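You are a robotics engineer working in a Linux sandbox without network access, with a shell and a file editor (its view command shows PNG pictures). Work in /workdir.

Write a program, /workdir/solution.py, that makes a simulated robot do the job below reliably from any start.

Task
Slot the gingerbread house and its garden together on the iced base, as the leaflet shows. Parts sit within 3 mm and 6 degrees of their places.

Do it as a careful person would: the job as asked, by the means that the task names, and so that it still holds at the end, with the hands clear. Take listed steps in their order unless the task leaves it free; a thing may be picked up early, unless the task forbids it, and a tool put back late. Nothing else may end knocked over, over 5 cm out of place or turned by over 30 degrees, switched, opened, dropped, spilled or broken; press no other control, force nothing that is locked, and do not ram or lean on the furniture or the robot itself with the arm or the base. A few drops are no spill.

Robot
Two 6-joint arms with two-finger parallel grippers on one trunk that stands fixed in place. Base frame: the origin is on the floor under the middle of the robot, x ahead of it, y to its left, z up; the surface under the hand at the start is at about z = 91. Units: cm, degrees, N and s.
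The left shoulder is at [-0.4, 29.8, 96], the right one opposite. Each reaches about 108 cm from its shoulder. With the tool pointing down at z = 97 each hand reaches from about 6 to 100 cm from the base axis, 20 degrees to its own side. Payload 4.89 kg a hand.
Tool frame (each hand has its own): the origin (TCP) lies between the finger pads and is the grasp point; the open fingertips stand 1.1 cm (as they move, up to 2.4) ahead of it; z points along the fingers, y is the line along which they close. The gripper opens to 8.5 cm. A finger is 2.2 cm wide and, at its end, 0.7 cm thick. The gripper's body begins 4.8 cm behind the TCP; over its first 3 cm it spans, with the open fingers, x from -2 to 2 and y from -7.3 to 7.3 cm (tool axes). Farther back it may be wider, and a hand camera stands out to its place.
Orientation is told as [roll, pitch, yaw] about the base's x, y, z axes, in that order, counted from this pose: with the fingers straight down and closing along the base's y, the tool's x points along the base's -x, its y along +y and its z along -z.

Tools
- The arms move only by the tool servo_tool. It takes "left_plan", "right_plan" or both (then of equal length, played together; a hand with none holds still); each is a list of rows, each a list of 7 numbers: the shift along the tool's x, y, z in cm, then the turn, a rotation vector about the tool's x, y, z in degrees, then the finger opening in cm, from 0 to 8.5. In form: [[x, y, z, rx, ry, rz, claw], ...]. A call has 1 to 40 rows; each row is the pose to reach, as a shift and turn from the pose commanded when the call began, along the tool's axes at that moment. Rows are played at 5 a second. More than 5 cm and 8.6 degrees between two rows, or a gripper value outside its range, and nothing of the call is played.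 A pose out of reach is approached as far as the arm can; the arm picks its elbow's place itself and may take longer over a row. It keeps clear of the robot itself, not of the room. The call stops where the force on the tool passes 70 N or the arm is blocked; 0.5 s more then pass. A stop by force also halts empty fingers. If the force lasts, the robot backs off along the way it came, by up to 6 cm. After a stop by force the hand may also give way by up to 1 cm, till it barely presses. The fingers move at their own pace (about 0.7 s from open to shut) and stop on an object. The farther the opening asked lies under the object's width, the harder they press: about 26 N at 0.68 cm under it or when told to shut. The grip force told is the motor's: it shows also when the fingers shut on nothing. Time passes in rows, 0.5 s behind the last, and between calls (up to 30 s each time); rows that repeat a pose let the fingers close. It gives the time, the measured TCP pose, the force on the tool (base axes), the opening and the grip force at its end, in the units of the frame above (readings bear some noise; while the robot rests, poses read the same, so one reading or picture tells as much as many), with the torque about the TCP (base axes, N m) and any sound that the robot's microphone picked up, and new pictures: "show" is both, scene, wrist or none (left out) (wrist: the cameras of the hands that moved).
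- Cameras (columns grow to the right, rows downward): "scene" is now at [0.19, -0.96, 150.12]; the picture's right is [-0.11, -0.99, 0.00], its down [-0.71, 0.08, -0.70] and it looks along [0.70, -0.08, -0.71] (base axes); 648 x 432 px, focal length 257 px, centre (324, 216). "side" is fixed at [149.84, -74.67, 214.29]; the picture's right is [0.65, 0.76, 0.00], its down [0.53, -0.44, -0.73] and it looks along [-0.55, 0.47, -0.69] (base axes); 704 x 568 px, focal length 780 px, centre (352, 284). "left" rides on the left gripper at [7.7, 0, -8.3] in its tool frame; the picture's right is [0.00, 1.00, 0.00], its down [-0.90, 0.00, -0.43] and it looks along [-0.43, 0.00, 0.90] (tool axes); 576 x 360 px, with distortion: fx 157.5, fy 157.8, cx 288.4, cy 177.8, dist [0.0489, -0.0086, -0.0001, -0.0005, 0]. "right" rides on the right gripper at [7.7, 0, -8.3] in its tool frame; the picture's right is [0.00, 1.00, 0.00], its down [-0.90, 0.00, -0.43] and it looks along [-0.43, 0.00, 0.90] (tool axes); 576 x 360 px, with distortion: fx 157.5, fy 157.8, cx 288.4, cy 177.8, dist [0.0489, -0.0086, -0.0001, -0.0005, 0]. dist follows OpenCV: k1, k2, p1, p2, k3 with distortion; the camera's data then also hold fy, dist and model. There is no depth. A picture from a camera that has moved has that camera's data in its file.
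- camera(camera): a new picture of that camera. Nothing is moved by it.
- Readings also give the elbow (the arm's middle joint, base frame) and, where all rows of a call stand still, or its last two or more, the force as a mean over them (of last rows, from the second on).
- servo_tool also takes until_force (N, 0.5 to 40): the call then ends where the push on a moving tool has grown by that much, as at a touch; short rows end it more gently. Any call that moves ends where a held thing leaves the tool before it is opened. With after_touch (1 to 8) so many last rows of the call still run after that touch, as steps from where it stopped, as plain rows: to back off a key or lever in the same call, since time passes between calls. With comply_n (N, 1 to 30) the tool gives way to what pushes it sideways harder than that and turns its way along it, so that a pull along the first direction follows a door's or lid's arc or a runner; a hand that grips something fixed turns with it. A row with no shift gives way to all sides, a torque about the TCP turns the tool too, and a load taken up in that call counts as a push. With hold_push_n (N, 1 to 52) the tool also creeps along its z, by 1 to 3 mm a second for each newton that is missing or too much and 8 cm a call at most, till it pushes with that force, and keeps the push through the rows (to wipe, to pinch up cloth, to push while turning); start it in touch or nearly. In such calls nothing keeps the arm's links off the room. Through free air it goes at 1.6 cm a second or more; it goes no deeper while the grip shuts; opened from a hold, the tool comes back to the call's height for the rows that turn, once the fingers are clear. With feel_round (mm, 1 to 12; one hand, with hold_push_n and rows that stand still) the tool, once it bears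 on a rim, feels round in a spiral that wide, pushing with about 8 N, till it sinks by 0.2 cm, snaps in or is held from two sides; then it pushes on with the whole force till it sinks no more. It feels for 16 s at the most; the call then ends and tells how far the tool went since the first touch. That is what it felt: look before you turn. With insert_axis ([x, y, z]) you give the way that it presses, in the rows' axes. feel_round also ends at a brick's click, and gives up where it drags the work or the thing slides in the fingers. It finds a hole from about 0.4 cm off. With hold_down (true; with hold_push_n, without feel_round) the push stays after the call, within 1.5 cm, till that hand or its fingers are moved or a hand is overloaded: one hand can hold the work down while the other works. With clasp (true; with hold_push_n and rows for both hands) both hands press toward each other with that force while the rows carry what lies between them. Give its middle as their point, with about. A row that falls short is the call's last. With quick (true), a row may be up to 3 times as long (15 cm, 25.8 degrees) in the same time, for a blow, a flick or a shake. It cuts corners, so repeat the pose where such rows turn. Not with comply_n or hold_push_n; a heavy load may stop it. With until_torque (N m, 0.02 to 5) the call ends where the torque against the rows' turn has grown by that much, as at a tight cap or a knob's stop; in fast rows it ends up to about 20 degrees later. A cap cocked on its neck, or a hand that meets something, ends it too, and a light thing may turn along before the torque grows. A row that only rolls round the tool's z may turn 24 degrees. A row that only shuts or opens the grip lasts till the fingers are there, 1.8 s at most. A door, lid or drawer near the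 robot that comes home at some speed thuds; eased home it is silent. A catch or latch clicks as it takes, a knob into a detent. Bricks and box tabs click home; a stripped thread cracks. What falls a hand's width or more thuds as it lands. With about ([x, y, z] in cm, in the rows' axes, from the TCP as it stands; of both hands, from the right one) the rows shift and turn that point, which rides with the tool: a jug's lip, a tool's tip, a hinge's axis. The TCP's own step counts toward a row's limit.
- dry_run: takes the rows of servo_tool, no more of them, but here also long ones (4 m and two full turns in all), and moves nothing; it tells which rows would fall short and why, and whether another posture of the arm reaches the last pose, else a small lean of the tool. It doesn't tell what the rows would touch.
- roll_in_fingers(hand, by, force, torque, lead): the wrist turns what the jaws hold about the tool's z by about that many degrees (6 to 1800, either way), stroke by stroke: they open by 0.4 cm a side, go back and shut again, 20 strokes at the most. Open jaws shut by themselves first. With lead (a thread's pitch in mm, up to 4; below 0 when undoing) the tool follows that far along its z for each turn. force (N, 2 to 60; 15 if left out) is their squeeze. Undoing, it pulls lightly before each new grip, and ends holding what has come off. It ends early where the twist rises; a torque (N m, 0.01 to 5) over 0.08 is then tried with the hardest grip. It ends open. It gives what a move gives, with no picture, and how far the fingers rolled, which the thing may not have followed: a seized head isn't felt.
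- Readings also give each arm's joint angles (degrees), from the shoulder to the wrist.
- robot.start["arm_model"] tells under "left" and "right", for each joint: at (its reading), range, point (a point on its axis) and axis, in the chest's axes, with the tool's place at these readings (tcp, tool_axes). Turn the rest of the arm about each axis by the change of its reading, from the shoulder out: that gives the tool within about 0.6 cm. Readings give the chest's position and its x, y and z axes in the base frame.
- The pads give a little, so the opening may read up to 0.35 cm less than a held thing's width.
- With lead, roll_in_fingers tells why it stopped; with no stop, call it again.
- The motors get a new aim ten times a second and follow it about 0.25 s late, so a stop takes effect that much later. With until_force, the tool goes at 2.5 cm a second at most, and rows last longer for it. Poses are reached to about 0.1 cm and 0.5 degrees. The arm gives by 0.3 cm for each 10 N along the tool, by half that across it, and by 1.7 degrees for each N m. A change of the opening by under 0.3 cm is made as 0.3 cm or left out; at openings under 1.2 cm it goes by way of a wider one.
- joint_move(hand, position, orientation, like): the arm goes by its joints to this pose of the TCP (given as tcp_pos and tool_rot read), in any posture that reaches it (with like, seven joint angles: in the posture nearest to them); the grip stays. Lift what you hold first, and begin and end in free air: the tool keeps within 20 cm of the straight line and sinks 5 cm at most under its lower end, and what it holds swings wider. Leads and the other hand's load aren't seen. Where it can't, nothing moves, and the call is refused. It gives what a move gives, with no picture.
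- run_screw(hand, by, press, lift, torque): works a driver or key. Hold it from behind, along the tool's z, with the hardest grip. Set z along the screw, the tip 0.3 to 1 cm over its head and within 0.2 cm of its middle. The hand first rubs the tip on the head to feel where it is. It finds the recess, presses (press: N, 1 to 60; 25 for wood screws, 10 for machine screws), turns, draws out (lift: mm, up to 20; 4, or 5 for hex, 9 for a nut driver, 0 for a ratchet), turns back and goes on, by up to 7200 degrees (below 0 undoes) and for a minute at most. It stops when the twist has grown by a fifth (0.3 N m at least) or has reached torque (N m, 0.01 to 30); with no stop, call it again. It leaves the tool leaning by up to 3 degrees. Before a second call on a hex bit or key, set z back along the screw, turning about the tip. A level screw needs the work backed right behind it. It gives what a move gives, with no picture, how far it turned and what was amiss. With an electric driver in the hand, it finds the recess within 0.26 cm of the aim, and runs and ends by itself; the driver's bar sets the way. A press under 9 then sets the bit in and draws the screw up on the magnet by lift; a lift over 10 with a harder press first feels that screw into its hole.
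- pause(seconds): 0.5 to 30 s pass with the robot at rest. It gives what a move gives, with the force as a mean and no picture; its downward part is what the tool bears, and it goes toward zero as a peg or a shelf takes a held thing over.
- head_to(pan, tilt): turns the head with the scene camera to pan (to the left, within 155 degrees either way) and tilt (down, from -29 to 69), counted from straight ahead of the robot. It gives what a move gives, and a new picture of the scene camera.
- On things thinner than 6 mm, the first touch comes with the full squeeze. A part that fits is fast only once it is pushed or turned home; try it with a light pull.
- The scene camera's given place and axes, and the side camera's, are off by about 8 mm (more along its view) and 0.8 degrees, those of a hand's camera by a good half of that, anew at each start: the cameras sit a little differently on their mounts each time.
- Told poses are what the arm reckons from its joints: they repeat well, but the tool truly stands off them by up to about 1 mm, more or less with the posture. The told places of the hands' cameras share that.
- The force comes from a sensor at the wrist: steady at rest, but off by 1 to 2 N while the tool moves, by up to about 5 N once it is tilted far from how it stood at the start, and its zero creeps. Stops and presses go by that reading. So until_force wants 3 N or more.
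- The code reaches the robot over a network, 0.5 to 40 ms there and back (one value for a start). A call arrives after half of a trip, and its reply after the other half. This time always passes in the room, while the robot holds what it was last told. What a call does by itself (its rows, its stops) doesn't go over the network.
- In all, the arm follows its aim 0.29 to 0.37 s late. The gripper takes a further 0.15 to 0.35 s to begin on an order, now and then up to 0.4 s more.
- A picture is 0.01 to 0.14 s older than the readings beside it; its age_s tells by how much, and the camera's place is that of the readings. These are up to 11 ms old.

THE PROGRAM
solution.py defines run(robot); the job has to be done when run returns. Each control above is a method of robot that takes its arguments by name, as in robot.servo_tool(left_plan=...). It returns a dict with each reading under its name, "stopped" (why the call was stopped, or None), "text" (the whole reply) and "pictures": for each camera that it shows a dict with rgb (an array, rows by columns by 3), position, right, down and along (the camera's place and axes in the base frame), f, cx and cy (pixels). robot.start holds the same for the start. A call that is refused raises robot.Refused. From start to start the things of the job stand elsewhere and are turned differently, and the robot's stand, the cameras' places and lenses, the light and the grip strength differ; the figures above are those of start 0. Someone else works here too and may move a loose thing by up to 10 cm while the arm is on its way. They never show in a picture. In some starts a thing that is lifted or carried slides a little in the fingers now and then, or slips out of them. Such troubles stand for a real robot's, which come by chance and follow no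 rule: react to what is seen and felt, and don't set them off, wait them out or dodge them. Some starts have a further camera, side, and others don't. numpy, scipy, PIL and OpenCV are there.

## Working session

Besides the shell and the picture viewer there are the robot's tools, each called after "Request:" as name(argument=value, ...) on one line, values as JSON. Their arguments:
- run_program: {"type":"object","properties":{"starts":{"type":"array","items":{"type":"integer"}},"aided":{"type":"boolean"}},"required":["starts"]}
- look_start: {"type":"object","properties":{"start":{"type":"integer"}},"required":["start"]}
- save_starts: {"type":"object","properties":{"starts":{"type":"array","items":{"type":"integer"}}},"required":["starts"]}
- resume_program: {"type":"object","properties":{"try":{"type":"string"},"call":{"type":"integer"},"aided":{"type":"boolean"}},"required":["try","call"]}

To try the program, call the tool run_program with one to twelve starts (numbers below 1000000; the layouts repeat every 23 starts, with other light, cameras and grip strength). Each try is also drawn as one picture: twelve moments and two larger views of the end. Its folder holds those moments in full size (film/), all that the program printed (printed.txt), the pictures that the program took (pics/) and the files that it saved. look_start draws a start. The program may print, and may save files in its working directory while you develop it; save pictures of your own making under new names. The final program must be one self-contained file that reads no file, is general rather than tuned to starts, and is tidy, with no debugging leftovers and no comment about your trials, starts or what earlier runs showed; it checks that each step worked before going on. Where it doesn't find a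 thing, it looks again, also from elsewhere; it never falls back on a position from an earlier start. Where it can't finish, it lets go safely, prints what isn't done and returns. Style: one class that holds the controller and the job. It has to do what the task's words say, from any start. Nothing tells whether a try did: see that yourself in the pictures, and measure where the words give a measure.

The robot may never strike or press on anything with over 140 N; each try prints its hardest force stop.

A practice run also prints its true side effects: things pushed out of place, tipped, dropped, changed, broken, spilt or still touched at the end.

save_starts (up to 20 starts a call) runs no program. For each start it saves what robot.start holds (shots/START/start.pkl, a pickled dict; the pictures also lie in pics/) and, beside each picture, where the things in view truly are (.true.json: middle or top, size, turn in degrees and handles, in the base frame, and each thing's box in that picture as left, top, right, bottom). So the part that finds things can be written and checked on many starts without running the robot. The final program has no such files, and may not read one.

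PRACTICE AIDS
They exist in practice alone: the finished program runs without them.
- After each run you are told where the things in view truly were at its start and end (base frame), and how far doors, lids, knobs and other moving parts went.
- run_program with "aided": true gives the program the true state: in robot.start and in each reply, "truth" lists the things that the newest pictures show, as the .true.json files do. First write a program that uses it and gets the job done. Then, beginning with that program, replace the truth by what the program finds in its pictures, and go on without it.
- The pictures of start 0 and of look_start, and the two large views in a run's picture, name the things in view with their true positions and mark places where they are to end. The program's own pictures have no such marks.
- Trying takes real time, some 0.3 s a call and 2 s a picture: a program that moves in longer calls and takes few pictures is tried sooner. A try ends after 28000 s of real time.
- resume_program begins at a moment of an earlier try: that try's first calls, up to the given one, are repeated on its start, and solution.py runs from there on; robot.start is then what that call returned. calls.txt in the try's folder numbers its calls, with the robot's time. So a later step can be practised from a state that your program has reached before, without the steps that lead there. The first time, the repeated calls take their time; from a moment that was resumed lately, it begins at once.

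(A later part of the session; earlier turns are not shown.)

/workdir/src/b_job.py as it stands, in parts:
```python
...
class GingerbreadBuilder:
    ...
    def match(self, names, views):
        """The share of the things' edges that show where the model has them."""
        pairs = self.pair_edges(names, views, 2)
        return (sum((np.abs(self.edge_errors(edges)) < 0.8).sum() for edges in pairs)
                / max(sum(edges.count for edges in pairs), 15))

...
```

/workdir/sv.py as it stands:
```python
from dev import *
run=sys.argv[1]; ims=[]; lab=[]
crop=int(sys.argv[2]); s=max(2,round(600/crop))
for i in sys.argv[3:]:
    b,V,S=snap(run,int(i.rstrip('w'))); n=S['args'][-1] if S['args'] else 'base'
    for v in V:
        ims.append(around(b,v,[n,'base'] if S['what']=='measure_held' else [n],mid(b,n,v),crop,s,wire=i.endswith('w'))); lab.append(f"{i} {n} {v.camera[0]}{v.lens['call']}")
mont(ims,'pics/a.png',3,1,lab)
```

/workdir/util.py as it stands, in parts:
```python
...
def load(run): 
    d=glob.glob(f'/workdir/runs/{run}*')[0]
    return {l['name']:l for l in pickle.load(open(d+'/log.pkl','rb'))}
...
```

View /workdir/pics/a.png

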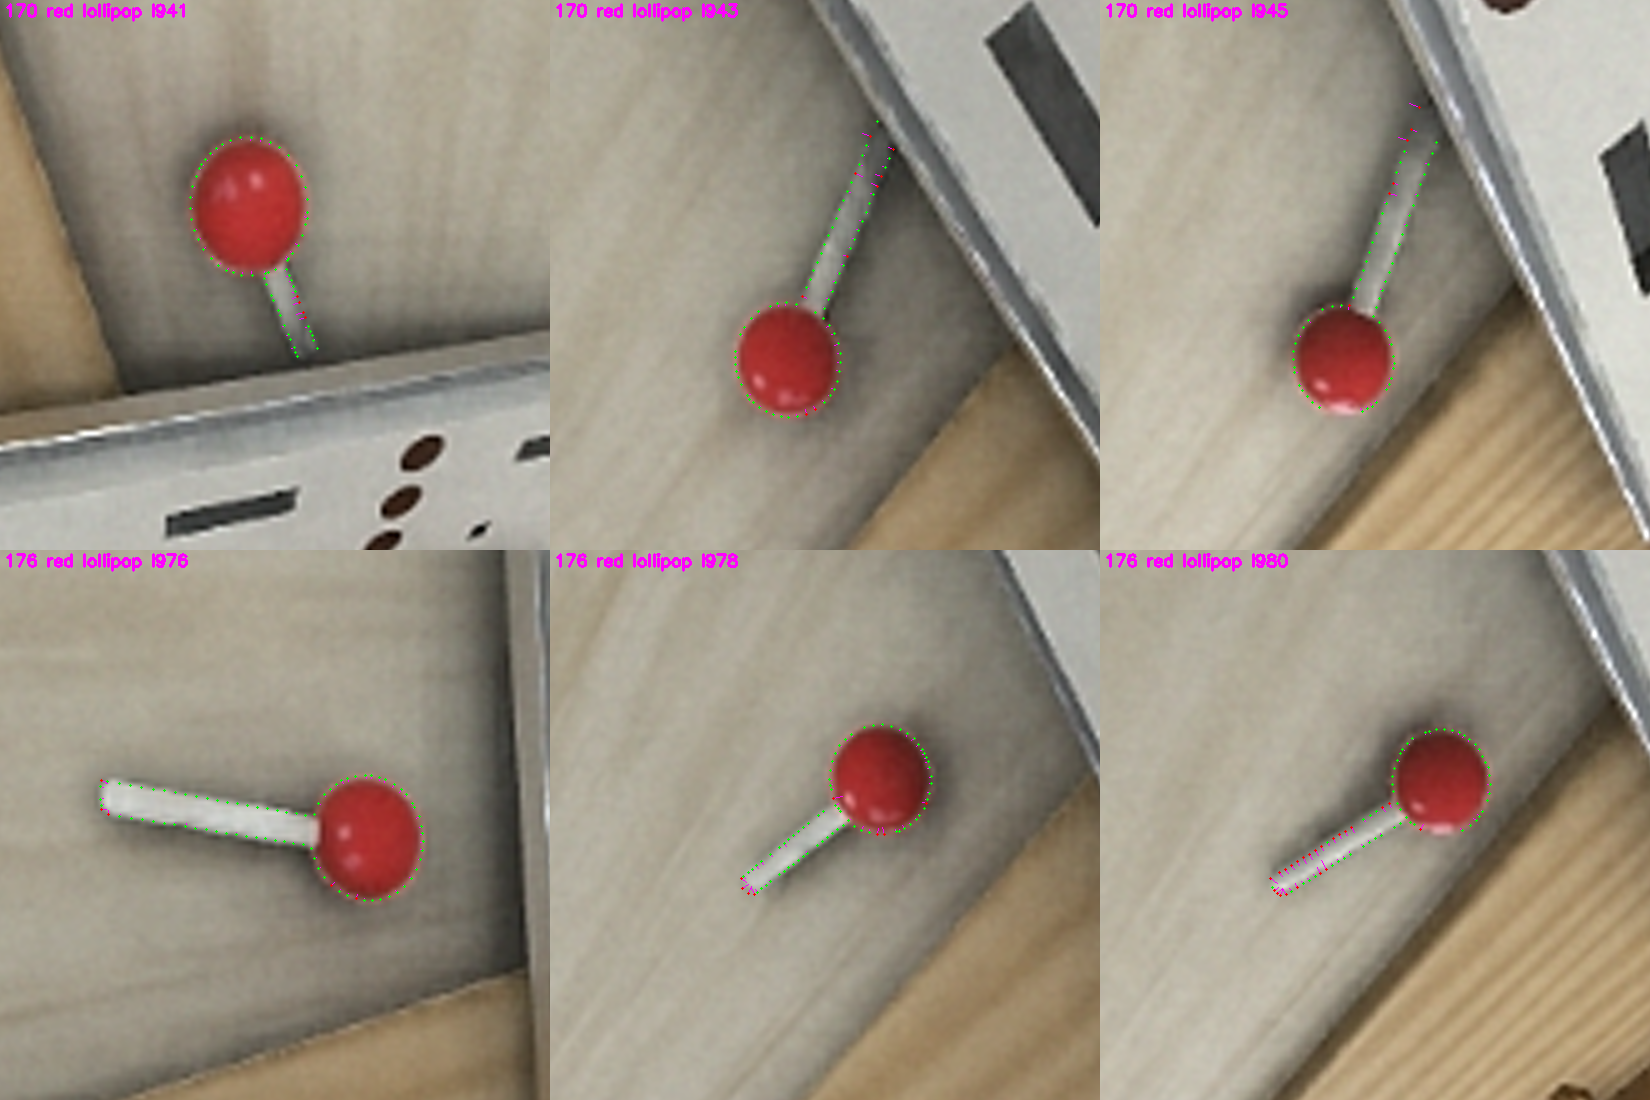

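```bash
cd /workdir; grep -E "measure_held.*lollipop" runs/024_start8/log.txt | head -15 | cut -c1-130; grep -E "(measure_held|recognise).*lollipop" runs/024_start20/log.txt | head -22 | cut -c1-130
```

```text
536 1871.8    measure_held#102 right red lollipop True slip [-0.02 -0.01  0.01  1.11  0.38 -0.38] [0.63, 0.35, 0.63] (5s)
539 1880.6    measure_held#104 right red lollipop True slip [-0.08  0.    0.15 -0.36 -0.62 -0.29] [0.5, 0.67] 
551 1900.5    measure_held#106 right red lollipop True slip [-0.07  0.01  0.14 -0.06 -0.37 -0.53] [0.54, 0.73] 
563 1920.2    measure_held#108 right red lollipop True slip [-0.11  0.02  0.16 -0.47  0.04 -0.52] [0.42, 0.73] 
576 1941.9    measure_held#110 right red lollipop True slip [-0.18  0.02  0.21  0.3   1.02  0.14] [0.52, 0.8] 
584 1957.0    measure_held#112 right red lollipop True slip [-0.21  0.03  0.21  0.22  1.93  0.98] [0.41, 0.8] 
597 1977.8    measure_held#114 right red lollipop True slip [-0.31  0.03  0.29  1.57  2.38  1.11] [0.32, 0.67] 
611 2000.9    measure_held#116 right red lollipop True slip [-0.24  0.04  0.24  2.4   2.94  1.28] [0.4, 0.47] 
623 2021.6    measure_held#118 right red lollipop True slip [-0.29  0.05  0.23  1.25  3.16  1.47] [0.42, 0.53] 
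632 2038.4    measure_held#120 right red lollipop True slip [-0.24  0.05  0.17  2.23  3.    1.5 ] [0.45, 0.6] 
644 2058.5    measure_held#122 right red lollipop True slip [-0.24  0.06  0.19  2.95  3.1   1.33] [0.52, 0.6] 
656 2079.0    measure_held#124 right red lollipop True slip [-0.2   0.07  0.15  2.91  3.01  1.2 ] [0.44, 0.53] 
663 2093.3    measure_held#126 right red lollipop True slip [-0.25  0.07  0.2   2.57  2.86  1.53] [0.39, 0.53] 
671 2108.8    measure_held#128 right red lollipop True slip [-0.19  0.08  0.15  2.48  2.79  1.42] [0.39, 0.73] 
708 2221.7    measure_held#132 right red lollipop True slip [ 0.05 -0.03 -0.05  0.54 -0.98  1.02] [0.64, 0.07, 0.36] (5s)
 66  212.0  recognise#14 red lollipop True mid [ 69.47 -15.25  94.11] yaw -1.6 tilt 0.8 [0.98, 0.72, 0.81] 
 72  231.1  recognise#16 red lollipop True mid [ 68.81 -14.31  94.45] yaw -1.1 tilt 34.0 [1.0, 0.58, 0.47] 
 80  256.5  recognise#19 yellow lollipop True mid [ 78.41 -14.49  92.41] yaw 46.6 tilt 100.4 [0.85, 0.86, 0.78] 
 86  273.2  recognise#21 yellow lollipop True mid [ 78.4  -14.48  92.44] yaw 46.5 tilt 100.6 [0.98, 0.72, 0.91] 
526 1781.7   recognise#102 red lollipop True mid [ 69.32 -14.23  94.36] yaw 3.3 tilt 29.9 [1.0, 0.76, 0.6] 
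540 1835.4    measure_held#104 right red lollipop False slip [ 0. -0.  0.  0.  0. -0.] [0.12, 0.0, 0.03] (5s)
545 1850.8    measure_held#106 right red lollipop False slip [ 0. -0.  0.  0.  0. -0.] [0.0, 0.05, 0.0] (5s)
555 1893.0   recognise#108 red lollipop True mid [47.87  5.29 91.81] yaw 27.6 tilt 82.0 [0.87, 0.93, 0.89] 
561 1909.8   recognise#110 red lollipop True mid [47.83  5.28 91.87] yaw 26.5 tilt 81.2 [0.58, 0.84, 0.95] 
577 1978.2    measure_held#112 left red lollipop True slip [-0.25 -0.    0.06  0.17  1.4  -3.12] [0.69, 0.71, 0.81] (4s)
580 1986.3    measure_held#114 left red lollipop True slip [-0.32  0.01  0.11  0.36  2.56 -4.59] [0.79, 0.88] 
593 2006.1    measure_held#116 left red lollipop True slip [-0.29  0.02  0.12  0.16  2.47 -6.88] [0.56, 0.91] 
606 2026.4    measure_held#118 left red lollipop True slip [-0.26  0.02  0.1   0.15  2.28 -6.53] [0.65, 0.97] 
619 2046.5    measure_held#120 left red lollipop True slip [-0.23  0.02  0.09 -0.07  1.59 -7.33] [0.72, 0.91] 
633 2067.8    measure_held#122 left red lollipop True slip [-0.24  0.02  0.1   0.02  1.43 -7.63] [0.89, 0.97] 
646 2088.4    measure_held#124 left red lollipop True slip [-0.22  0.03  0.05 -0.13  2.38 -8.86] [0.89, 0.94] 
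660 2110.1    measure_held#126 left red lollipop True slip [-0.14  0.02  0.01 -0.39  0.42 -8.18] [0.82, 0.94] 
668 2124.5    measure_held#128 left red lollipop True slip [ -0.15   0.02   0.01  -0.21   1.08 -11.32] [0.81, 0.94] 
676 2138.9    measure_held#130 left red lollipop True slip [ -0.16   0.03   0.     0.02   1.82 -11.61] [0.86, 0.97] 
690 2160.3    measure_held#132 left red lollipop True slip [ -0.06   0.03  -0.07  -0.08   1.4  -10.39] [0.7, 0.91] 
703 2181.2    measure_held#134 left red lollipop True slip [ -0.03   0.03  -0.11   0.06   1.9  -10.97] [0.74, 0.97] 
716 2201.6    measure_held#136 left red lollipop True slip [ -0.01   0.02  -0.1   -0.16   1.28 -12.24] [0.74, 0.97] 
```

```bash
cd /workdir; python3 sv.py 024_start8 100 102 104 110 128; cp pics/a.png pics/a1.png;  python3 sv.py 024_start20 100 102w 104w 112 ; cp pics/a.png pics/a2.png
```

```text
(no output)
```

View /workdir/pics/a1.png

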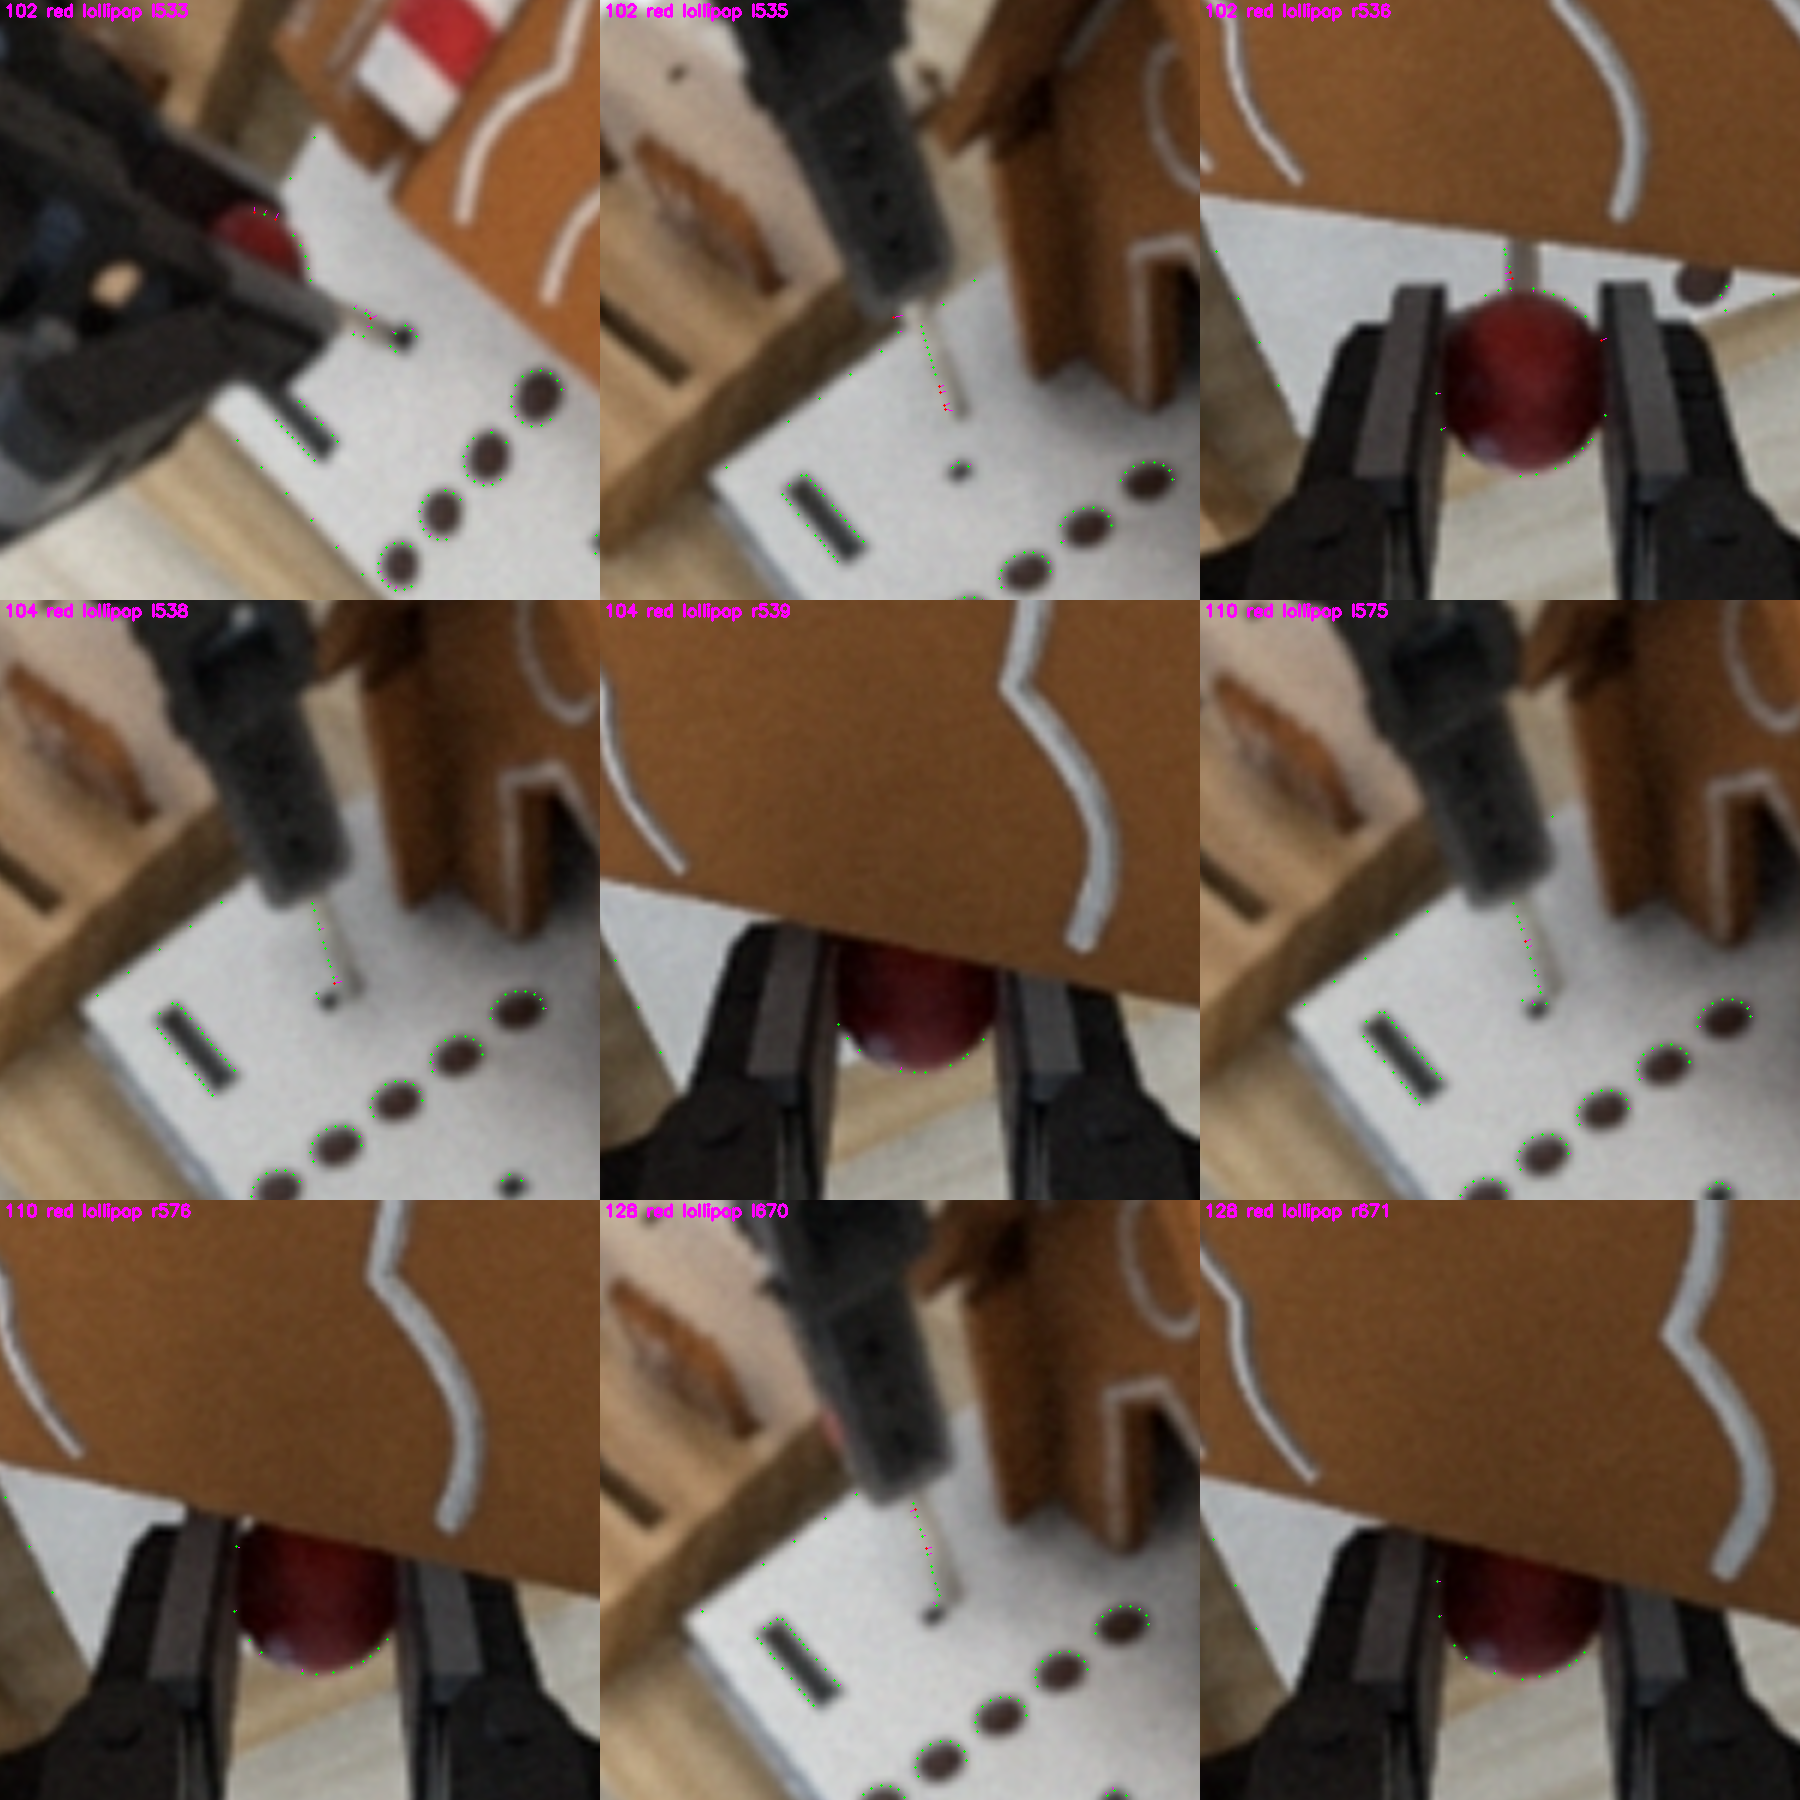

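View /workdir/pics/a2.png

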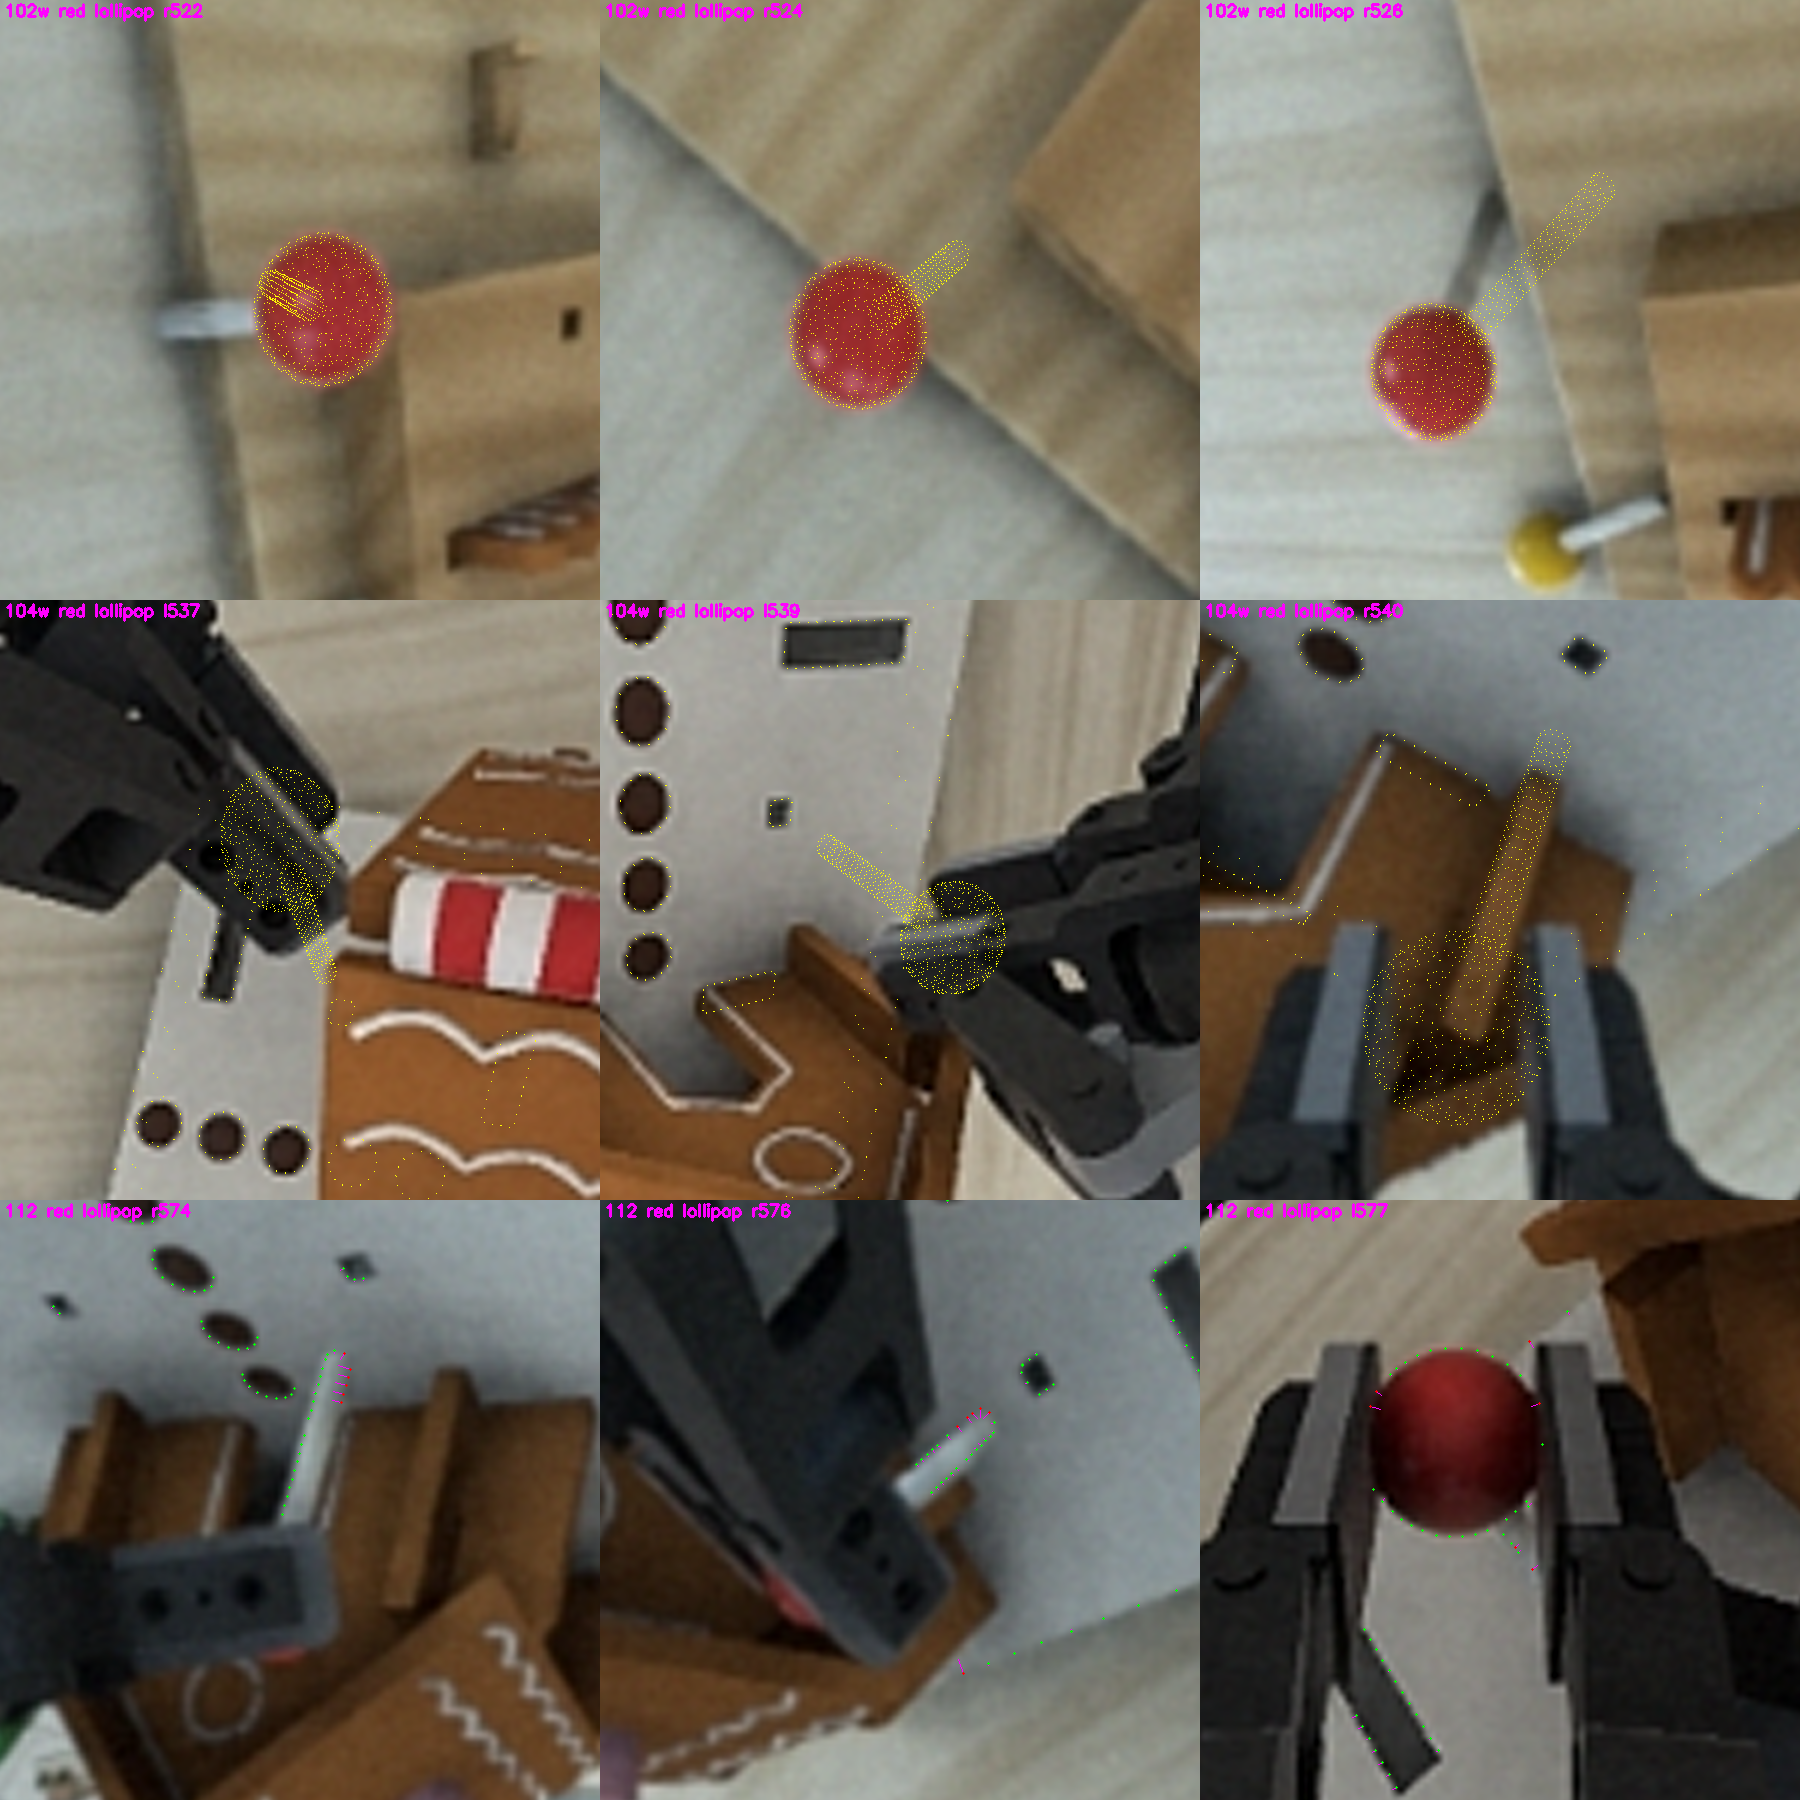

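```bash
cd /workdir; awk '$1>=519 && $1<=562' runs/024_start20/log.txt | cut -c1-190; cat util.py | head -40; python3 - <<'E'
import json,glob
for s in range(23):
    f=glob.glob(f'/workdir/shots/{s}/pics/*scene.true.json')
    if not f: continue
    T={}
    for g in glob.glob(f'/workdir/shots/{s}/pics/*.true.json'):
        d=json.load(open(g)); d=d if isinstance(d,list) else d.get('things',d)
        for t in d: T[t['name']]=t
    print(s,[ (k[:3],{a:b for a,b in v.items() if a not in('name','box')}) for k,v in T.items() if 'lolli' in k])
E
```

```text
519 1758.7    recognise_base#99 True mid [51.8  19.33 93.37] yaw -14.8 tilt 4.2 [1.0, 0.93, 0.82] 
519 1758.7   recognise#100 pointed tree half 2 True off place [-0.03 -0.11  0.03 -0.61 -0.08 -0.29] [0.73, 0.83, 0.71] 
519 1758.7  assemble pointed tree half 2 ==== True (12s)
526 1781.7    scan#101 red lollipop 0.84 mid [ 69.62 -15.1   94.  ] yaw 0.0 tilt 0.0 
526 1781.7    find_stick red lollipop 0.067 mid [ 69.34 -14.08  94.46] yaw 1.5 tilt 35.5 
526 1781.7   recognise#102 red lollipop True mid [ 69.32 -14.23  94.36] yaw 3.3 tilt 29.9 [1.0, 0.76, 0.6] 
532 1807.7    set_fingers right ask 1.92 gap 2.24 grip 9.6 
533 1813.1   pick right red lollipop True gap 2.24 grip 9.9 lean 0 joints [ 12.  27.  76. 103.  90.  57.] F [ 1.14  0.62 -1.82] 
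534 1816.5     STOP stopped in row 14 (right hand): the held thing left the tool; the commanded pose is now the measured one
534 1816.5    travel right FAILED to [ 41.05  15.6  102.43] 
540 1835.4     recognise_base#103 True mid [51.82 19.37 93.35] yaw -14.7 tilt 4.0 [0.99, 0.89, 0.87] 
540 1835.4    measure_held#104 right red lollipop False slip [ 0. -0.  0.  0.  0. -0.] [0.12, 0.0, 0.03] (5s)
545 1850.8     recognise_base#105 True mid [51.78 19.36 93.35] yaw -14.6 tilt 4.0 [0.99, 0.89, 0.89] 
545 1850.8    measure_held#106 right red lollipop False slip [ 0. -0.  0.  0.  0. -0.] [0.0, 0.05, 0.0] (5s)
545 1850.8   place right red lollipop False lean 32 joints [ 44.  14. 106. 150.  81. -58.] (12s)
548 1867.2    let_go right red lollipop mid [41.7  16.17 99.22] yaw 150.3 tilt 4.1 
548 1867.2   set_down right red lollipop mid [41.7  16.17 99.22] yaw 150.3 tilt 4.1 
555 1893.0    scan#107 red lollipop 0.76 mid [48.91  3.37 90.  ] yaw 0.0 tilt 0.0 
555 1893.0    find_stick red lollipop 0.129 mid [47.85  5.29 91.98] yaw 29.6 tilt 87.3 
555 1893.0   recognise#108 red lollipop True mid [47.87  5.29 91.81] yaw 27.6 tilt 82.0 [0.87, 0.93, 0.89] 
561 1909.8    scan#109 red lollipop 0.80 mid [49.07  3.7  90.5 ] yaw 0.0 tilt 0.0 
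561 1909.8    find_stick red lollipop 0.104 mid [47.79  5.25 91.91] yaw 28.1 tilt 83.2 
561 1909.8   recognise#110 red lollipop True mid [47.83  5.28 91.87] yaw 26.5 tilt 81.2 [0.58, 0.84, 0.95] 
import json,glob,pickle,numpy as np
def truth(s):
    d={}
    out=[]
    seen=set()
    for f in sorted(glob.glob(f'/workdir/shots/{s}/pics/*.true.json')):
        for t in json.load(open(f))['things']:
            k=(t['name'],tuple(t['centre']))
            if k not in seen:
                seen.add(k); out.append(t)
    return sorted(out,key=lambda t:t['name'])
def start(s): return pickle.load(open(f'/workdir/shots/{s}/start.pkl','rb'))
import cv2
def load(run): 
    d=glob.glob(f'/workdir/runs/{run}*')[0]
    return {l['name']:l for l in pickle.load(open(d+'/log.pkl','rb'))}
def proj(p,X):
    d=np.atleast_2d(X)-p['position']
    x=d@p['right']/(d@p['along']); y=d@p['down']/(d@p['along'])
    if 'dist' in p:
        k1,k2,p1,p2,k3=p['dist']; r2=x*x+y*y; k=1+k1*r2+k2*r2**2+k3*r2**3
        x,y=x*k+2*p1*x*y+p2*(r2+2*x*x),y*k+p1*(r2+2*y*y)+2*p2*x*y
    return np.stack([p['cx']+p['f']*x,p['cy']+p.get('fy',p['f'])*y],-1)
def ortho(p,O,U,V,ur,vr,s=40,grid=True,gain=1.0):
    u=np.arange(ur[0],ur[1],1/s); v=np.arange(vr[1],vr[0],-1/s)
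    X=np.array(O)+u[None,:,None]*np.array(U)+v[:,None,None]*np.array(V)
    uv=proj(p,X.reshape(-1,3)).reshape(len(v),len(u),2).astype(np.float32)-0.5
    im=cv2.remap(np.ascontiguousarray(p['rgb'][:,:,::-1]),uv[...,0],uv[...,1],cv2.INTER_CUBIC)
    im=np.clip(im*float(gain),0,255).astype(np.uint8)
    if grid:
        o=im.copy()
        for a in range(int(np.ceil(ur[0])),int(ur[1])+1):
            x=int(round((a-ur[0])*s)); cv2.line(o,(x,0),(x,im.shape[0]),(255,255,0),1); cv2.putText(im,str(a),(x+2,12),0,0.4,(0,0,255),1)
        for a in range(int(np.ceil(vr[0])),int(vr[1])+1):
            y=int(round((vr[1]-a)*s)); cv2.line(o,(0,y),(im.shape[1],y),(255,255,0),1); cv2.putText(im,str(a),(2,y-2),0,0.4,(0,0,255),1)
        im=cv2.addWeighted(im,0.75,o,0.25,0)
    return im
from scipy.spatial.transform import Rotation as Rot
def fixcam(p,v):
    R=np.stack([p['right'],p['down'],p['along']],1); R2=R@Rot.from_rotvec(v[3:],degrees=True).as_matrix()
0 [('red', {'centre': [81.2, 6.3, 94.2], 'size': [2.4, 2.3, 6.4], 'yaw': 178.0, 'tilt': 0, 'foot_top_z': [91.0, 97.4]}), ('yel', {'centre': [48.7, -25.5, 92.5], 'size': [2.4, 2.3, 6.4], 'yaw': 42.0, 'tilt': 102, 'foot_top_z': [90.4, 94.6]})]
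1 [('red', {'centre': [88.3, -7.8, 93.0], 'size': [2.4, 2.3, 6.4], 'yaw': 52.0, 'tilt': 80, 'foot_top_z': [91.3, 94.7]}), ('yel', {'centre': [81.2, -7.7, 93.0], 'size': [2.4, 2.3, 6.4], 'yaw': 8.0, 'tilt': 80, 'foot_top_z': [91.3, 94.7]})]
2 [('red', {'centre': [85.6, -39.5, 91.8], 'size': [2.4, 2.3, 6.4], 'yaw': -104.0, 'tilt': 80, 'foot_top_z': [89.8, 93.8]}), ('yel', {'centre': [52.2, -11.9, 92.5], 'size': [2.4, 2.3, 6.4], 'yaw': 121.0, 'tilt': 66, 'foot_top_z': [90.2, 94.8]})]
3 [('red', {'centre': [68.5, 8.3, 93.0], 'size': [2.4, 2.3, 6.4], 'yaw': 156.0, 'tilt': 80, 'foot_top_z': [91.3, 94.7]}), ('yel', {'centre': [73.9, -1.2, 93.0], 'size': [2.4, 2.3, 6.4], 'yaw': -123.0, 'tilt': 80, 'foot_top_z': [91.3, 94.7]})]
4 [('red', {'centre': [82.7, -5.9, 92.6], 'size': [2.4, 2.3, 6.4], 'yaw': -66.0, 'tilt': 106, 'foot_top_z': [90.3, 95.0]}), ('yel', {'centre': [78.2, 6.1, 93.0], 'size': [2.4, 2.3, 6.4], 'yaw': -67.0, 'tilt': 80, 'foot_top_z': [91.3, 94.7]})]
5 [('red', {'centre': [59.6, -11.2, 93.0], 'size': [2.4, 2.3, 6.4], 'yaw': 51.0, 'tilt': 80, 'foot_top_z': [91.3, 94.7]}), ('yel', {'centre': [54.0, -33.6, 92.6], 'size': [2.4, 2.3, 6.4], 'yaw': -25.0, 'tilt': 104, 'foot_top_z': [90.2, 95.0]})]
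6 [('red', {'centre': [87.1, -5.5, 93.0], 'size': [2.4, 2.3, 6.4], 'yaw': -145.0, 'tilt': 80, 'foot_top_z': [91.3, 94.7]}), ('yel', {'centre': [83.8, 1.3, 93.0], 'size': [2.4, 2.3, 6.4], 'yaw': 132.0, 'tilt': 80, 'foot_top_z': [91.3, 94.7]})]
7 [('red', {'centre': [83.1, -15.0, 94.2], 'size': [2.4, 2.3, 6.4], 'yaw': -167.0, 'tilt': 0, 'foot_top_z': [91.0, 97.4]}), ('yel', {'centre': [79.5, 2.9, 93.0], 'size': [2.4, 2.3, 6.4], 'yaw': 147.0, 'tilt': 80, 'foot_top_z': [91.3, 94.7]})]
8 [('red', {'centre': [78.5, -24.5, 94.2], 'size': [2.4, 2.3, 6.4], 'yaw': 119.0, 'tilt': 0, 'foot_top_z': [91.0, 97.4]}), ('yel', {'centre': [48.1, 9.6, 93.0], 'size': [2.4, 2.3, 6.4], 'yaw': 32.0, 'tilt': 80, 'foot_top_z': [91.3, 94.7]})]
9 [('red', {'centre': [65.6, 1.5, 93.0], 'size': [2.4, 2.3, 6.4], 'yaw': 23.0, 'tilt': 80, 'foot_top_z': [91.3, 94.7]}), ('yel', {'centre': [68.6, -44.4, 94.2], 'size': [2.4, 2.3, 6.4], 'yaw': -3.0, 'tilt': 0, 'foot_top_z': [91.0, 97.4]})]
10 [('red', {'centre': [54.1, -29.5, 93.0], 'size': [2.4, 2.3, 6.4], 'yaw': -69.0, 'tilt': 80, 'foot_top_z': [91.3, 94.7]}), ('yel', {'centre': [54.0, -34.8, 92.5], 'size': [2.4, 2.3, 6.4], 'yaw': 175.0, 'tilt': 66, 'foot_top_z': [90.2, 94.8]})]
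11 [('red', {'centre': [84.8, -14.6, 94.2], 'size': [2.4, 2.3, 6.4], 'yaw': -61.0, 'tilt': 0, 'foot_top_z': [91.0, 97.4]}), ('yel', {'centre': [68.8, -38.5, 94.2], 'size': [2.4, 2.3, 6.4], 'yaw': 1.0, 'tilt': 0, 'foot_top_z': [91.0, 97.4]})]
12 [('red', {'centre': [64.0, -22.6, 93.0], 'size': [2.4, 2.3, 6.4], 'yaw': 5.0, 'tilt': 80, 'foot_top_z': [91.3, 94.7]}), ('yel', {'centre': [76.1, 3.7, 93.0], 'size': [2.4, 2.3, 6.4], 'yaw': -94.0, 'tilt': 80, 'foot_top_z': [91.3, 94.7]})]
13 [('red', {'centre': [47.5, -40.6, 93.0], 'size': [2.4, 2.3, 6.4], 'yaw': -161.0, 'tilt': 80, 'foot_top_z': [91.3, 94.7]}), ('yel', {'centre': [75.9, -23.7, 94.2], 'size': [2.4, 2.3, 6.4], 'yaw': -46.0, 'tilt': 0, 'foot_top_z': [91.0, 97.4]})]
14 [('red', {'centre': [75.3, -36.4, 93.8], 'size': [2.4, 2.3, 6.4], 'yaw': 88.0, 'tilt': 32, 'foot_top_z': [90.5, 97.1]}), ('yel', {'centre': [72.2, -4.9, 93.0], 'size': [2.4, 2.3, 6.4], 'yaw': 129.0, 'tilt': 80, 'foot_top_z': [91.3, 94.7]})]
15 [('red', {'centre': [79.7, -34.7, 94.2], 'size': [2.4, 2.3, 6.4], 'yaw': -160.0, 'tilt': 0, 'foot_top_z': [91.0, 97.4]}), ('yel', {'centre': [63.7, -13.0, 93.0], 'size': [2.4, 2.3, 6.4], 'yaw': 125.0, 'tilt': 80, 'foot_top_z': [91.3, 94.7]})]
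16 [('red', {'centre': [75.7, -6.1, 93.0], 'size': [2.4, 2.3, 6.4], 'yaw': 137.0, 'tilt': 80, 'foot_top_z': [91.3, 94.7]}), ('yel', {'centre': [45.2, -2.0, 92.4], 'size': [2.4, 2.3, 6.4], 'yaw': -64.0, 'tilt': 97, 'foot_top_z': [90.5, 94.2]})]
17 [('red', {'centre': [72.3, -10.1, 94.3], 'size': [2.4, 2.3, 6.4], 'yaw': 173.0, 'tilt': 52, 'foot_top_z': [91.4, 97.2]}), ('yel', {'centre': [74.7, -34.4, 94.2], 'size': [2.4, 2.3, 6.4], 'yaw': 142.0, 'tilt': 0, 'foot_top_z': [91.0, 97.4]})]
18 [('red', {'centre': [80.4, 12.0, 93.0], 'size': [2.4, 2.3, 6.4], 'yaw': -99.0, 'tilt': 80, 'foot_top_z': [91.3, 94.7]}), ('yel', {'centre': [84.2, 4.4, 92.5], 'size': [2.4, 2.3, 6.4], 'yaw': -85.0, 'tilt': 66, 'foot_top_z': [90.2, 94.8]})]
19 [('red', {'centre': [66.8, -16.6, 93.0], 'size': [2.4, 2.3, 6.4], 'yaw': -117.0, 'tilt': 80, 'foot_top_z': [91.3, 94.7]}), ('yel', {'centre': [59.4, -43.9, 92.6], 'size': [2.4, 2.3, 6.4], 'yaw': 15.0, 'tilt': 104, 'foot_top_z': [90.4, 94.8]})]
20 [('red', {'centre': [69.4, -15.3, 94.2], 'size': [2.4, 2.3, 6.4], 'yaw': 82.0, 'tilt': 0, 'foot_top_z': [91.0, 97.4]}), ('yel', {'centre': [78.4, -14.5, 92.5], 'size': [2.4, 2.3, 6.4], 'yaw': -112.0, 'tilt': 101, 'foot_top_z': [90.4, 94.5]})]
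21 [('red', {'centre': [76.8, 10.3, 93.0], 'size': [2.4, 2.3, 6.4], 'yaw': 29.0, 'tilt': 80, 'foot_top_z': [91.3, 94.7]}), ('yel', {'centre': [74.9, -4.7, 93.0], 'size': [2.4, 2.3, 6.4], 'yaw': 151.0, 'tilt': 80, 'foot_top_z': [91.3, 94.7]})]
22 [('red', {'centre': [47.1, 11.6, 93.0], 'size': [2.4, 2.3, 6.4], 'yaw': -9.0, 'tilt': 80, 'foot_top_z': [91.3, 94.7]}), ('yel', {'centre': [40.9, -6.7, 92.5], 'size': [2.4, 2.3, 6.4], 'yaw': -140.0, 'tilt': 100, 'foot_top_z': [90.3, 94.7]})]
```

```bash
cd /workdir; grep -l "left the tool" runs/*/log.txt runs/*/calls.txt runs/*/printed.txt 2>/dev/null; grep -B3 -A2 "left the tool" runs/*/log.txt | cut -c1-200; ls runs/024_start20; sed -n 532,537p runs/024_start20/calls.txt | cut -c1-400; ls runs
```

```text
runs/019_start8/log.txt
runs/024_start20/log.txt
runs/019_start8/log.txt-538 1904.9     STOP stopped in row 4 (left hand): touch; the commanded pose now lies on the row's line, as far along as the tool got
runs/019_start8/log.txt-538 1904.9    lower left pointed tree half 1 height 2.44 F [ 0.8 -0.8 -2.4] grip 25.5 
runs/019_start8/log.txt-544 1913.2    align left pointed tree half 1 foot [-0.02 -0.02 -0.08] turn [-0.44 -0.11 -0.39] F [ 0.96 -0.38 -1.44] 
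runs/019_start8/log.txt:545 1916.1     STOP stopped in row 12 (left hand): the held thing left the tool; the commanded pose is now the measured one
runs/019_start8/log.txt-545 1916.1    lower left pointed tree half 1 height 2.25 F [ 1.7 -0.7 -0.9] grip 0.1 
runs/019_start8/log.txt-548 1924.2    let_go left pointed tree half 1 board off rack [-0.04 -0.03  3.18 -0.28 -0.16 -0.41] 
--
runs/024_start20/log.txt-526 1781.7   recognise#102 red lollipop True mid [ 69.32 -14.23  94.36] yaw 3.3 tilt 29.9 [1.0, 0.76, 0.6] 
runs/024_start20/log.txt-532 1807.7    set_fingers right ask 1.92 gap 2.24 grip 9.6 
runs/024_start20/log.txt-533 1813.1   pick right red lollipop True gap 2.24 grip 9.9 lean 0 joints [ 12.  27.  76. 103.  90.  57.] F [ 1.14  0.62 -1.82] 
runs/024_start20/log.txt:534 1816.5     STOP stopped in row 14 (right hand): the held thing left the tool; the commanded pose is now the measured one
runs/024_start20/log.txt-534 1816.5    travel right FAILED to [ 41.05  15.6  102.43] 
runs/024_start20/log.txt-540 1835.4     recognise_base#103 True mid [51.82 19.37 93.35] yaw -14.7 tilt 4.0 [0.99, 0.89, 0.87] 
calls.txt
film
film.png
log.txt
pics
printed.txt
snaps.pkl
solution.py
states.pkl
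532 1807.7 s servo_tool
533 1813.1 s servo_tool
534 1816.5 s servo_tool
535 1821.4 s servo_tool
536 1826.1 s servo_tool
537 1827.1 s servo_tool
003_start12
004_start12
005_start12
006_start12
007_start12
008_start12
009_start0
009_start15
010_start1
010_start10
010_start14
010_start17
010_start18
010_start19
010_start2
010_start20
010_start22
010_start3
010_start7
010_start8
011_start12
012_start12
013_start12
014_start12
015_start12
016_start12
017_start12
017_start3
018_start12
019_start14
019_start20
019_start3
019_start8
020_start14
021_start8
022_start8
023_start3
024_start14
024_start20
024_start3
024_start8
```

```bash
cd /workdir; for r in runs/02[4]_* runs/01[579]_*; do echo "$r"; grep -E "measure_held" $r/log.txt | grep -v lollipop | sed 's/.*measure_held#[0-9]* //; s/ *\[[0-9., ]*\] *(*[0-9]*s*)* *$//' | python3 -c "
import sys,re
last=None;out=[]
for l in sys.stdin:
    m=re.match(r'(\w+) (.*) (True|False) slip \[(.*?)\]',l); v=[float(x) for x in m.group(4).split()]
    if m.group(2)!=last and (abs(v[0])>.2 or abs(v[2])>.2 or max(map(abs,v[3:]))>2 or m.group(3)=='False'): out.append('%s %s %s'%(m.group(2),m.group(3)[0],v))
    last=m.group(2)
print('  '+'\n  '.join(out))"; done
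```

```text
runs/024_start14
  fence 2 T [-0.06, -0.01, -0.22, 0.02, 0.51, -0.07]
runs/024_start20
  
runs/024_start3
  wall 2 F [-0.0, 0.0, -0.0, -0.0, -0.0, 0.0]
  fence 2 T [-0.01, -0.0, 0.1, -0.02, -2.39, -0.02]
runs/024_start8
  door gable T [0.01, -0.0, 0.4, 0.04, 0.23, -0.03]
  lower tree half 1 T [0.01, 0.0, 0.07, -0.05, 3.33, 0.03]
runs/015_start12
  
runs/017_start12
  
runs/017_start3
  
runs/019_start14
  pointed tree half 2 T [-0.02, 0.0, -0.25, -0.03, 0.2, 0.01]
runs/019_start20
  window gable T [0.03, -0.0, 0.43, 0.05, 0.31, -0.07]
  lower tree half 1 T [-0.02, 0.0, 0.23, -0.02, 1.27, 0.01]
runs/019_start3
  
runs/019_start8
  wall 1 T [-0.05, 0.0, 0.61, -0.0, 0.12, -0.05]
  lower tree half 1 T [0.05, -0.0, -0.06, -0.05, 2.98, 0.02]
  pointed tree half 1 F [0.0, 0.0, -0.0, -0.0, 0.0, 0.0]
```

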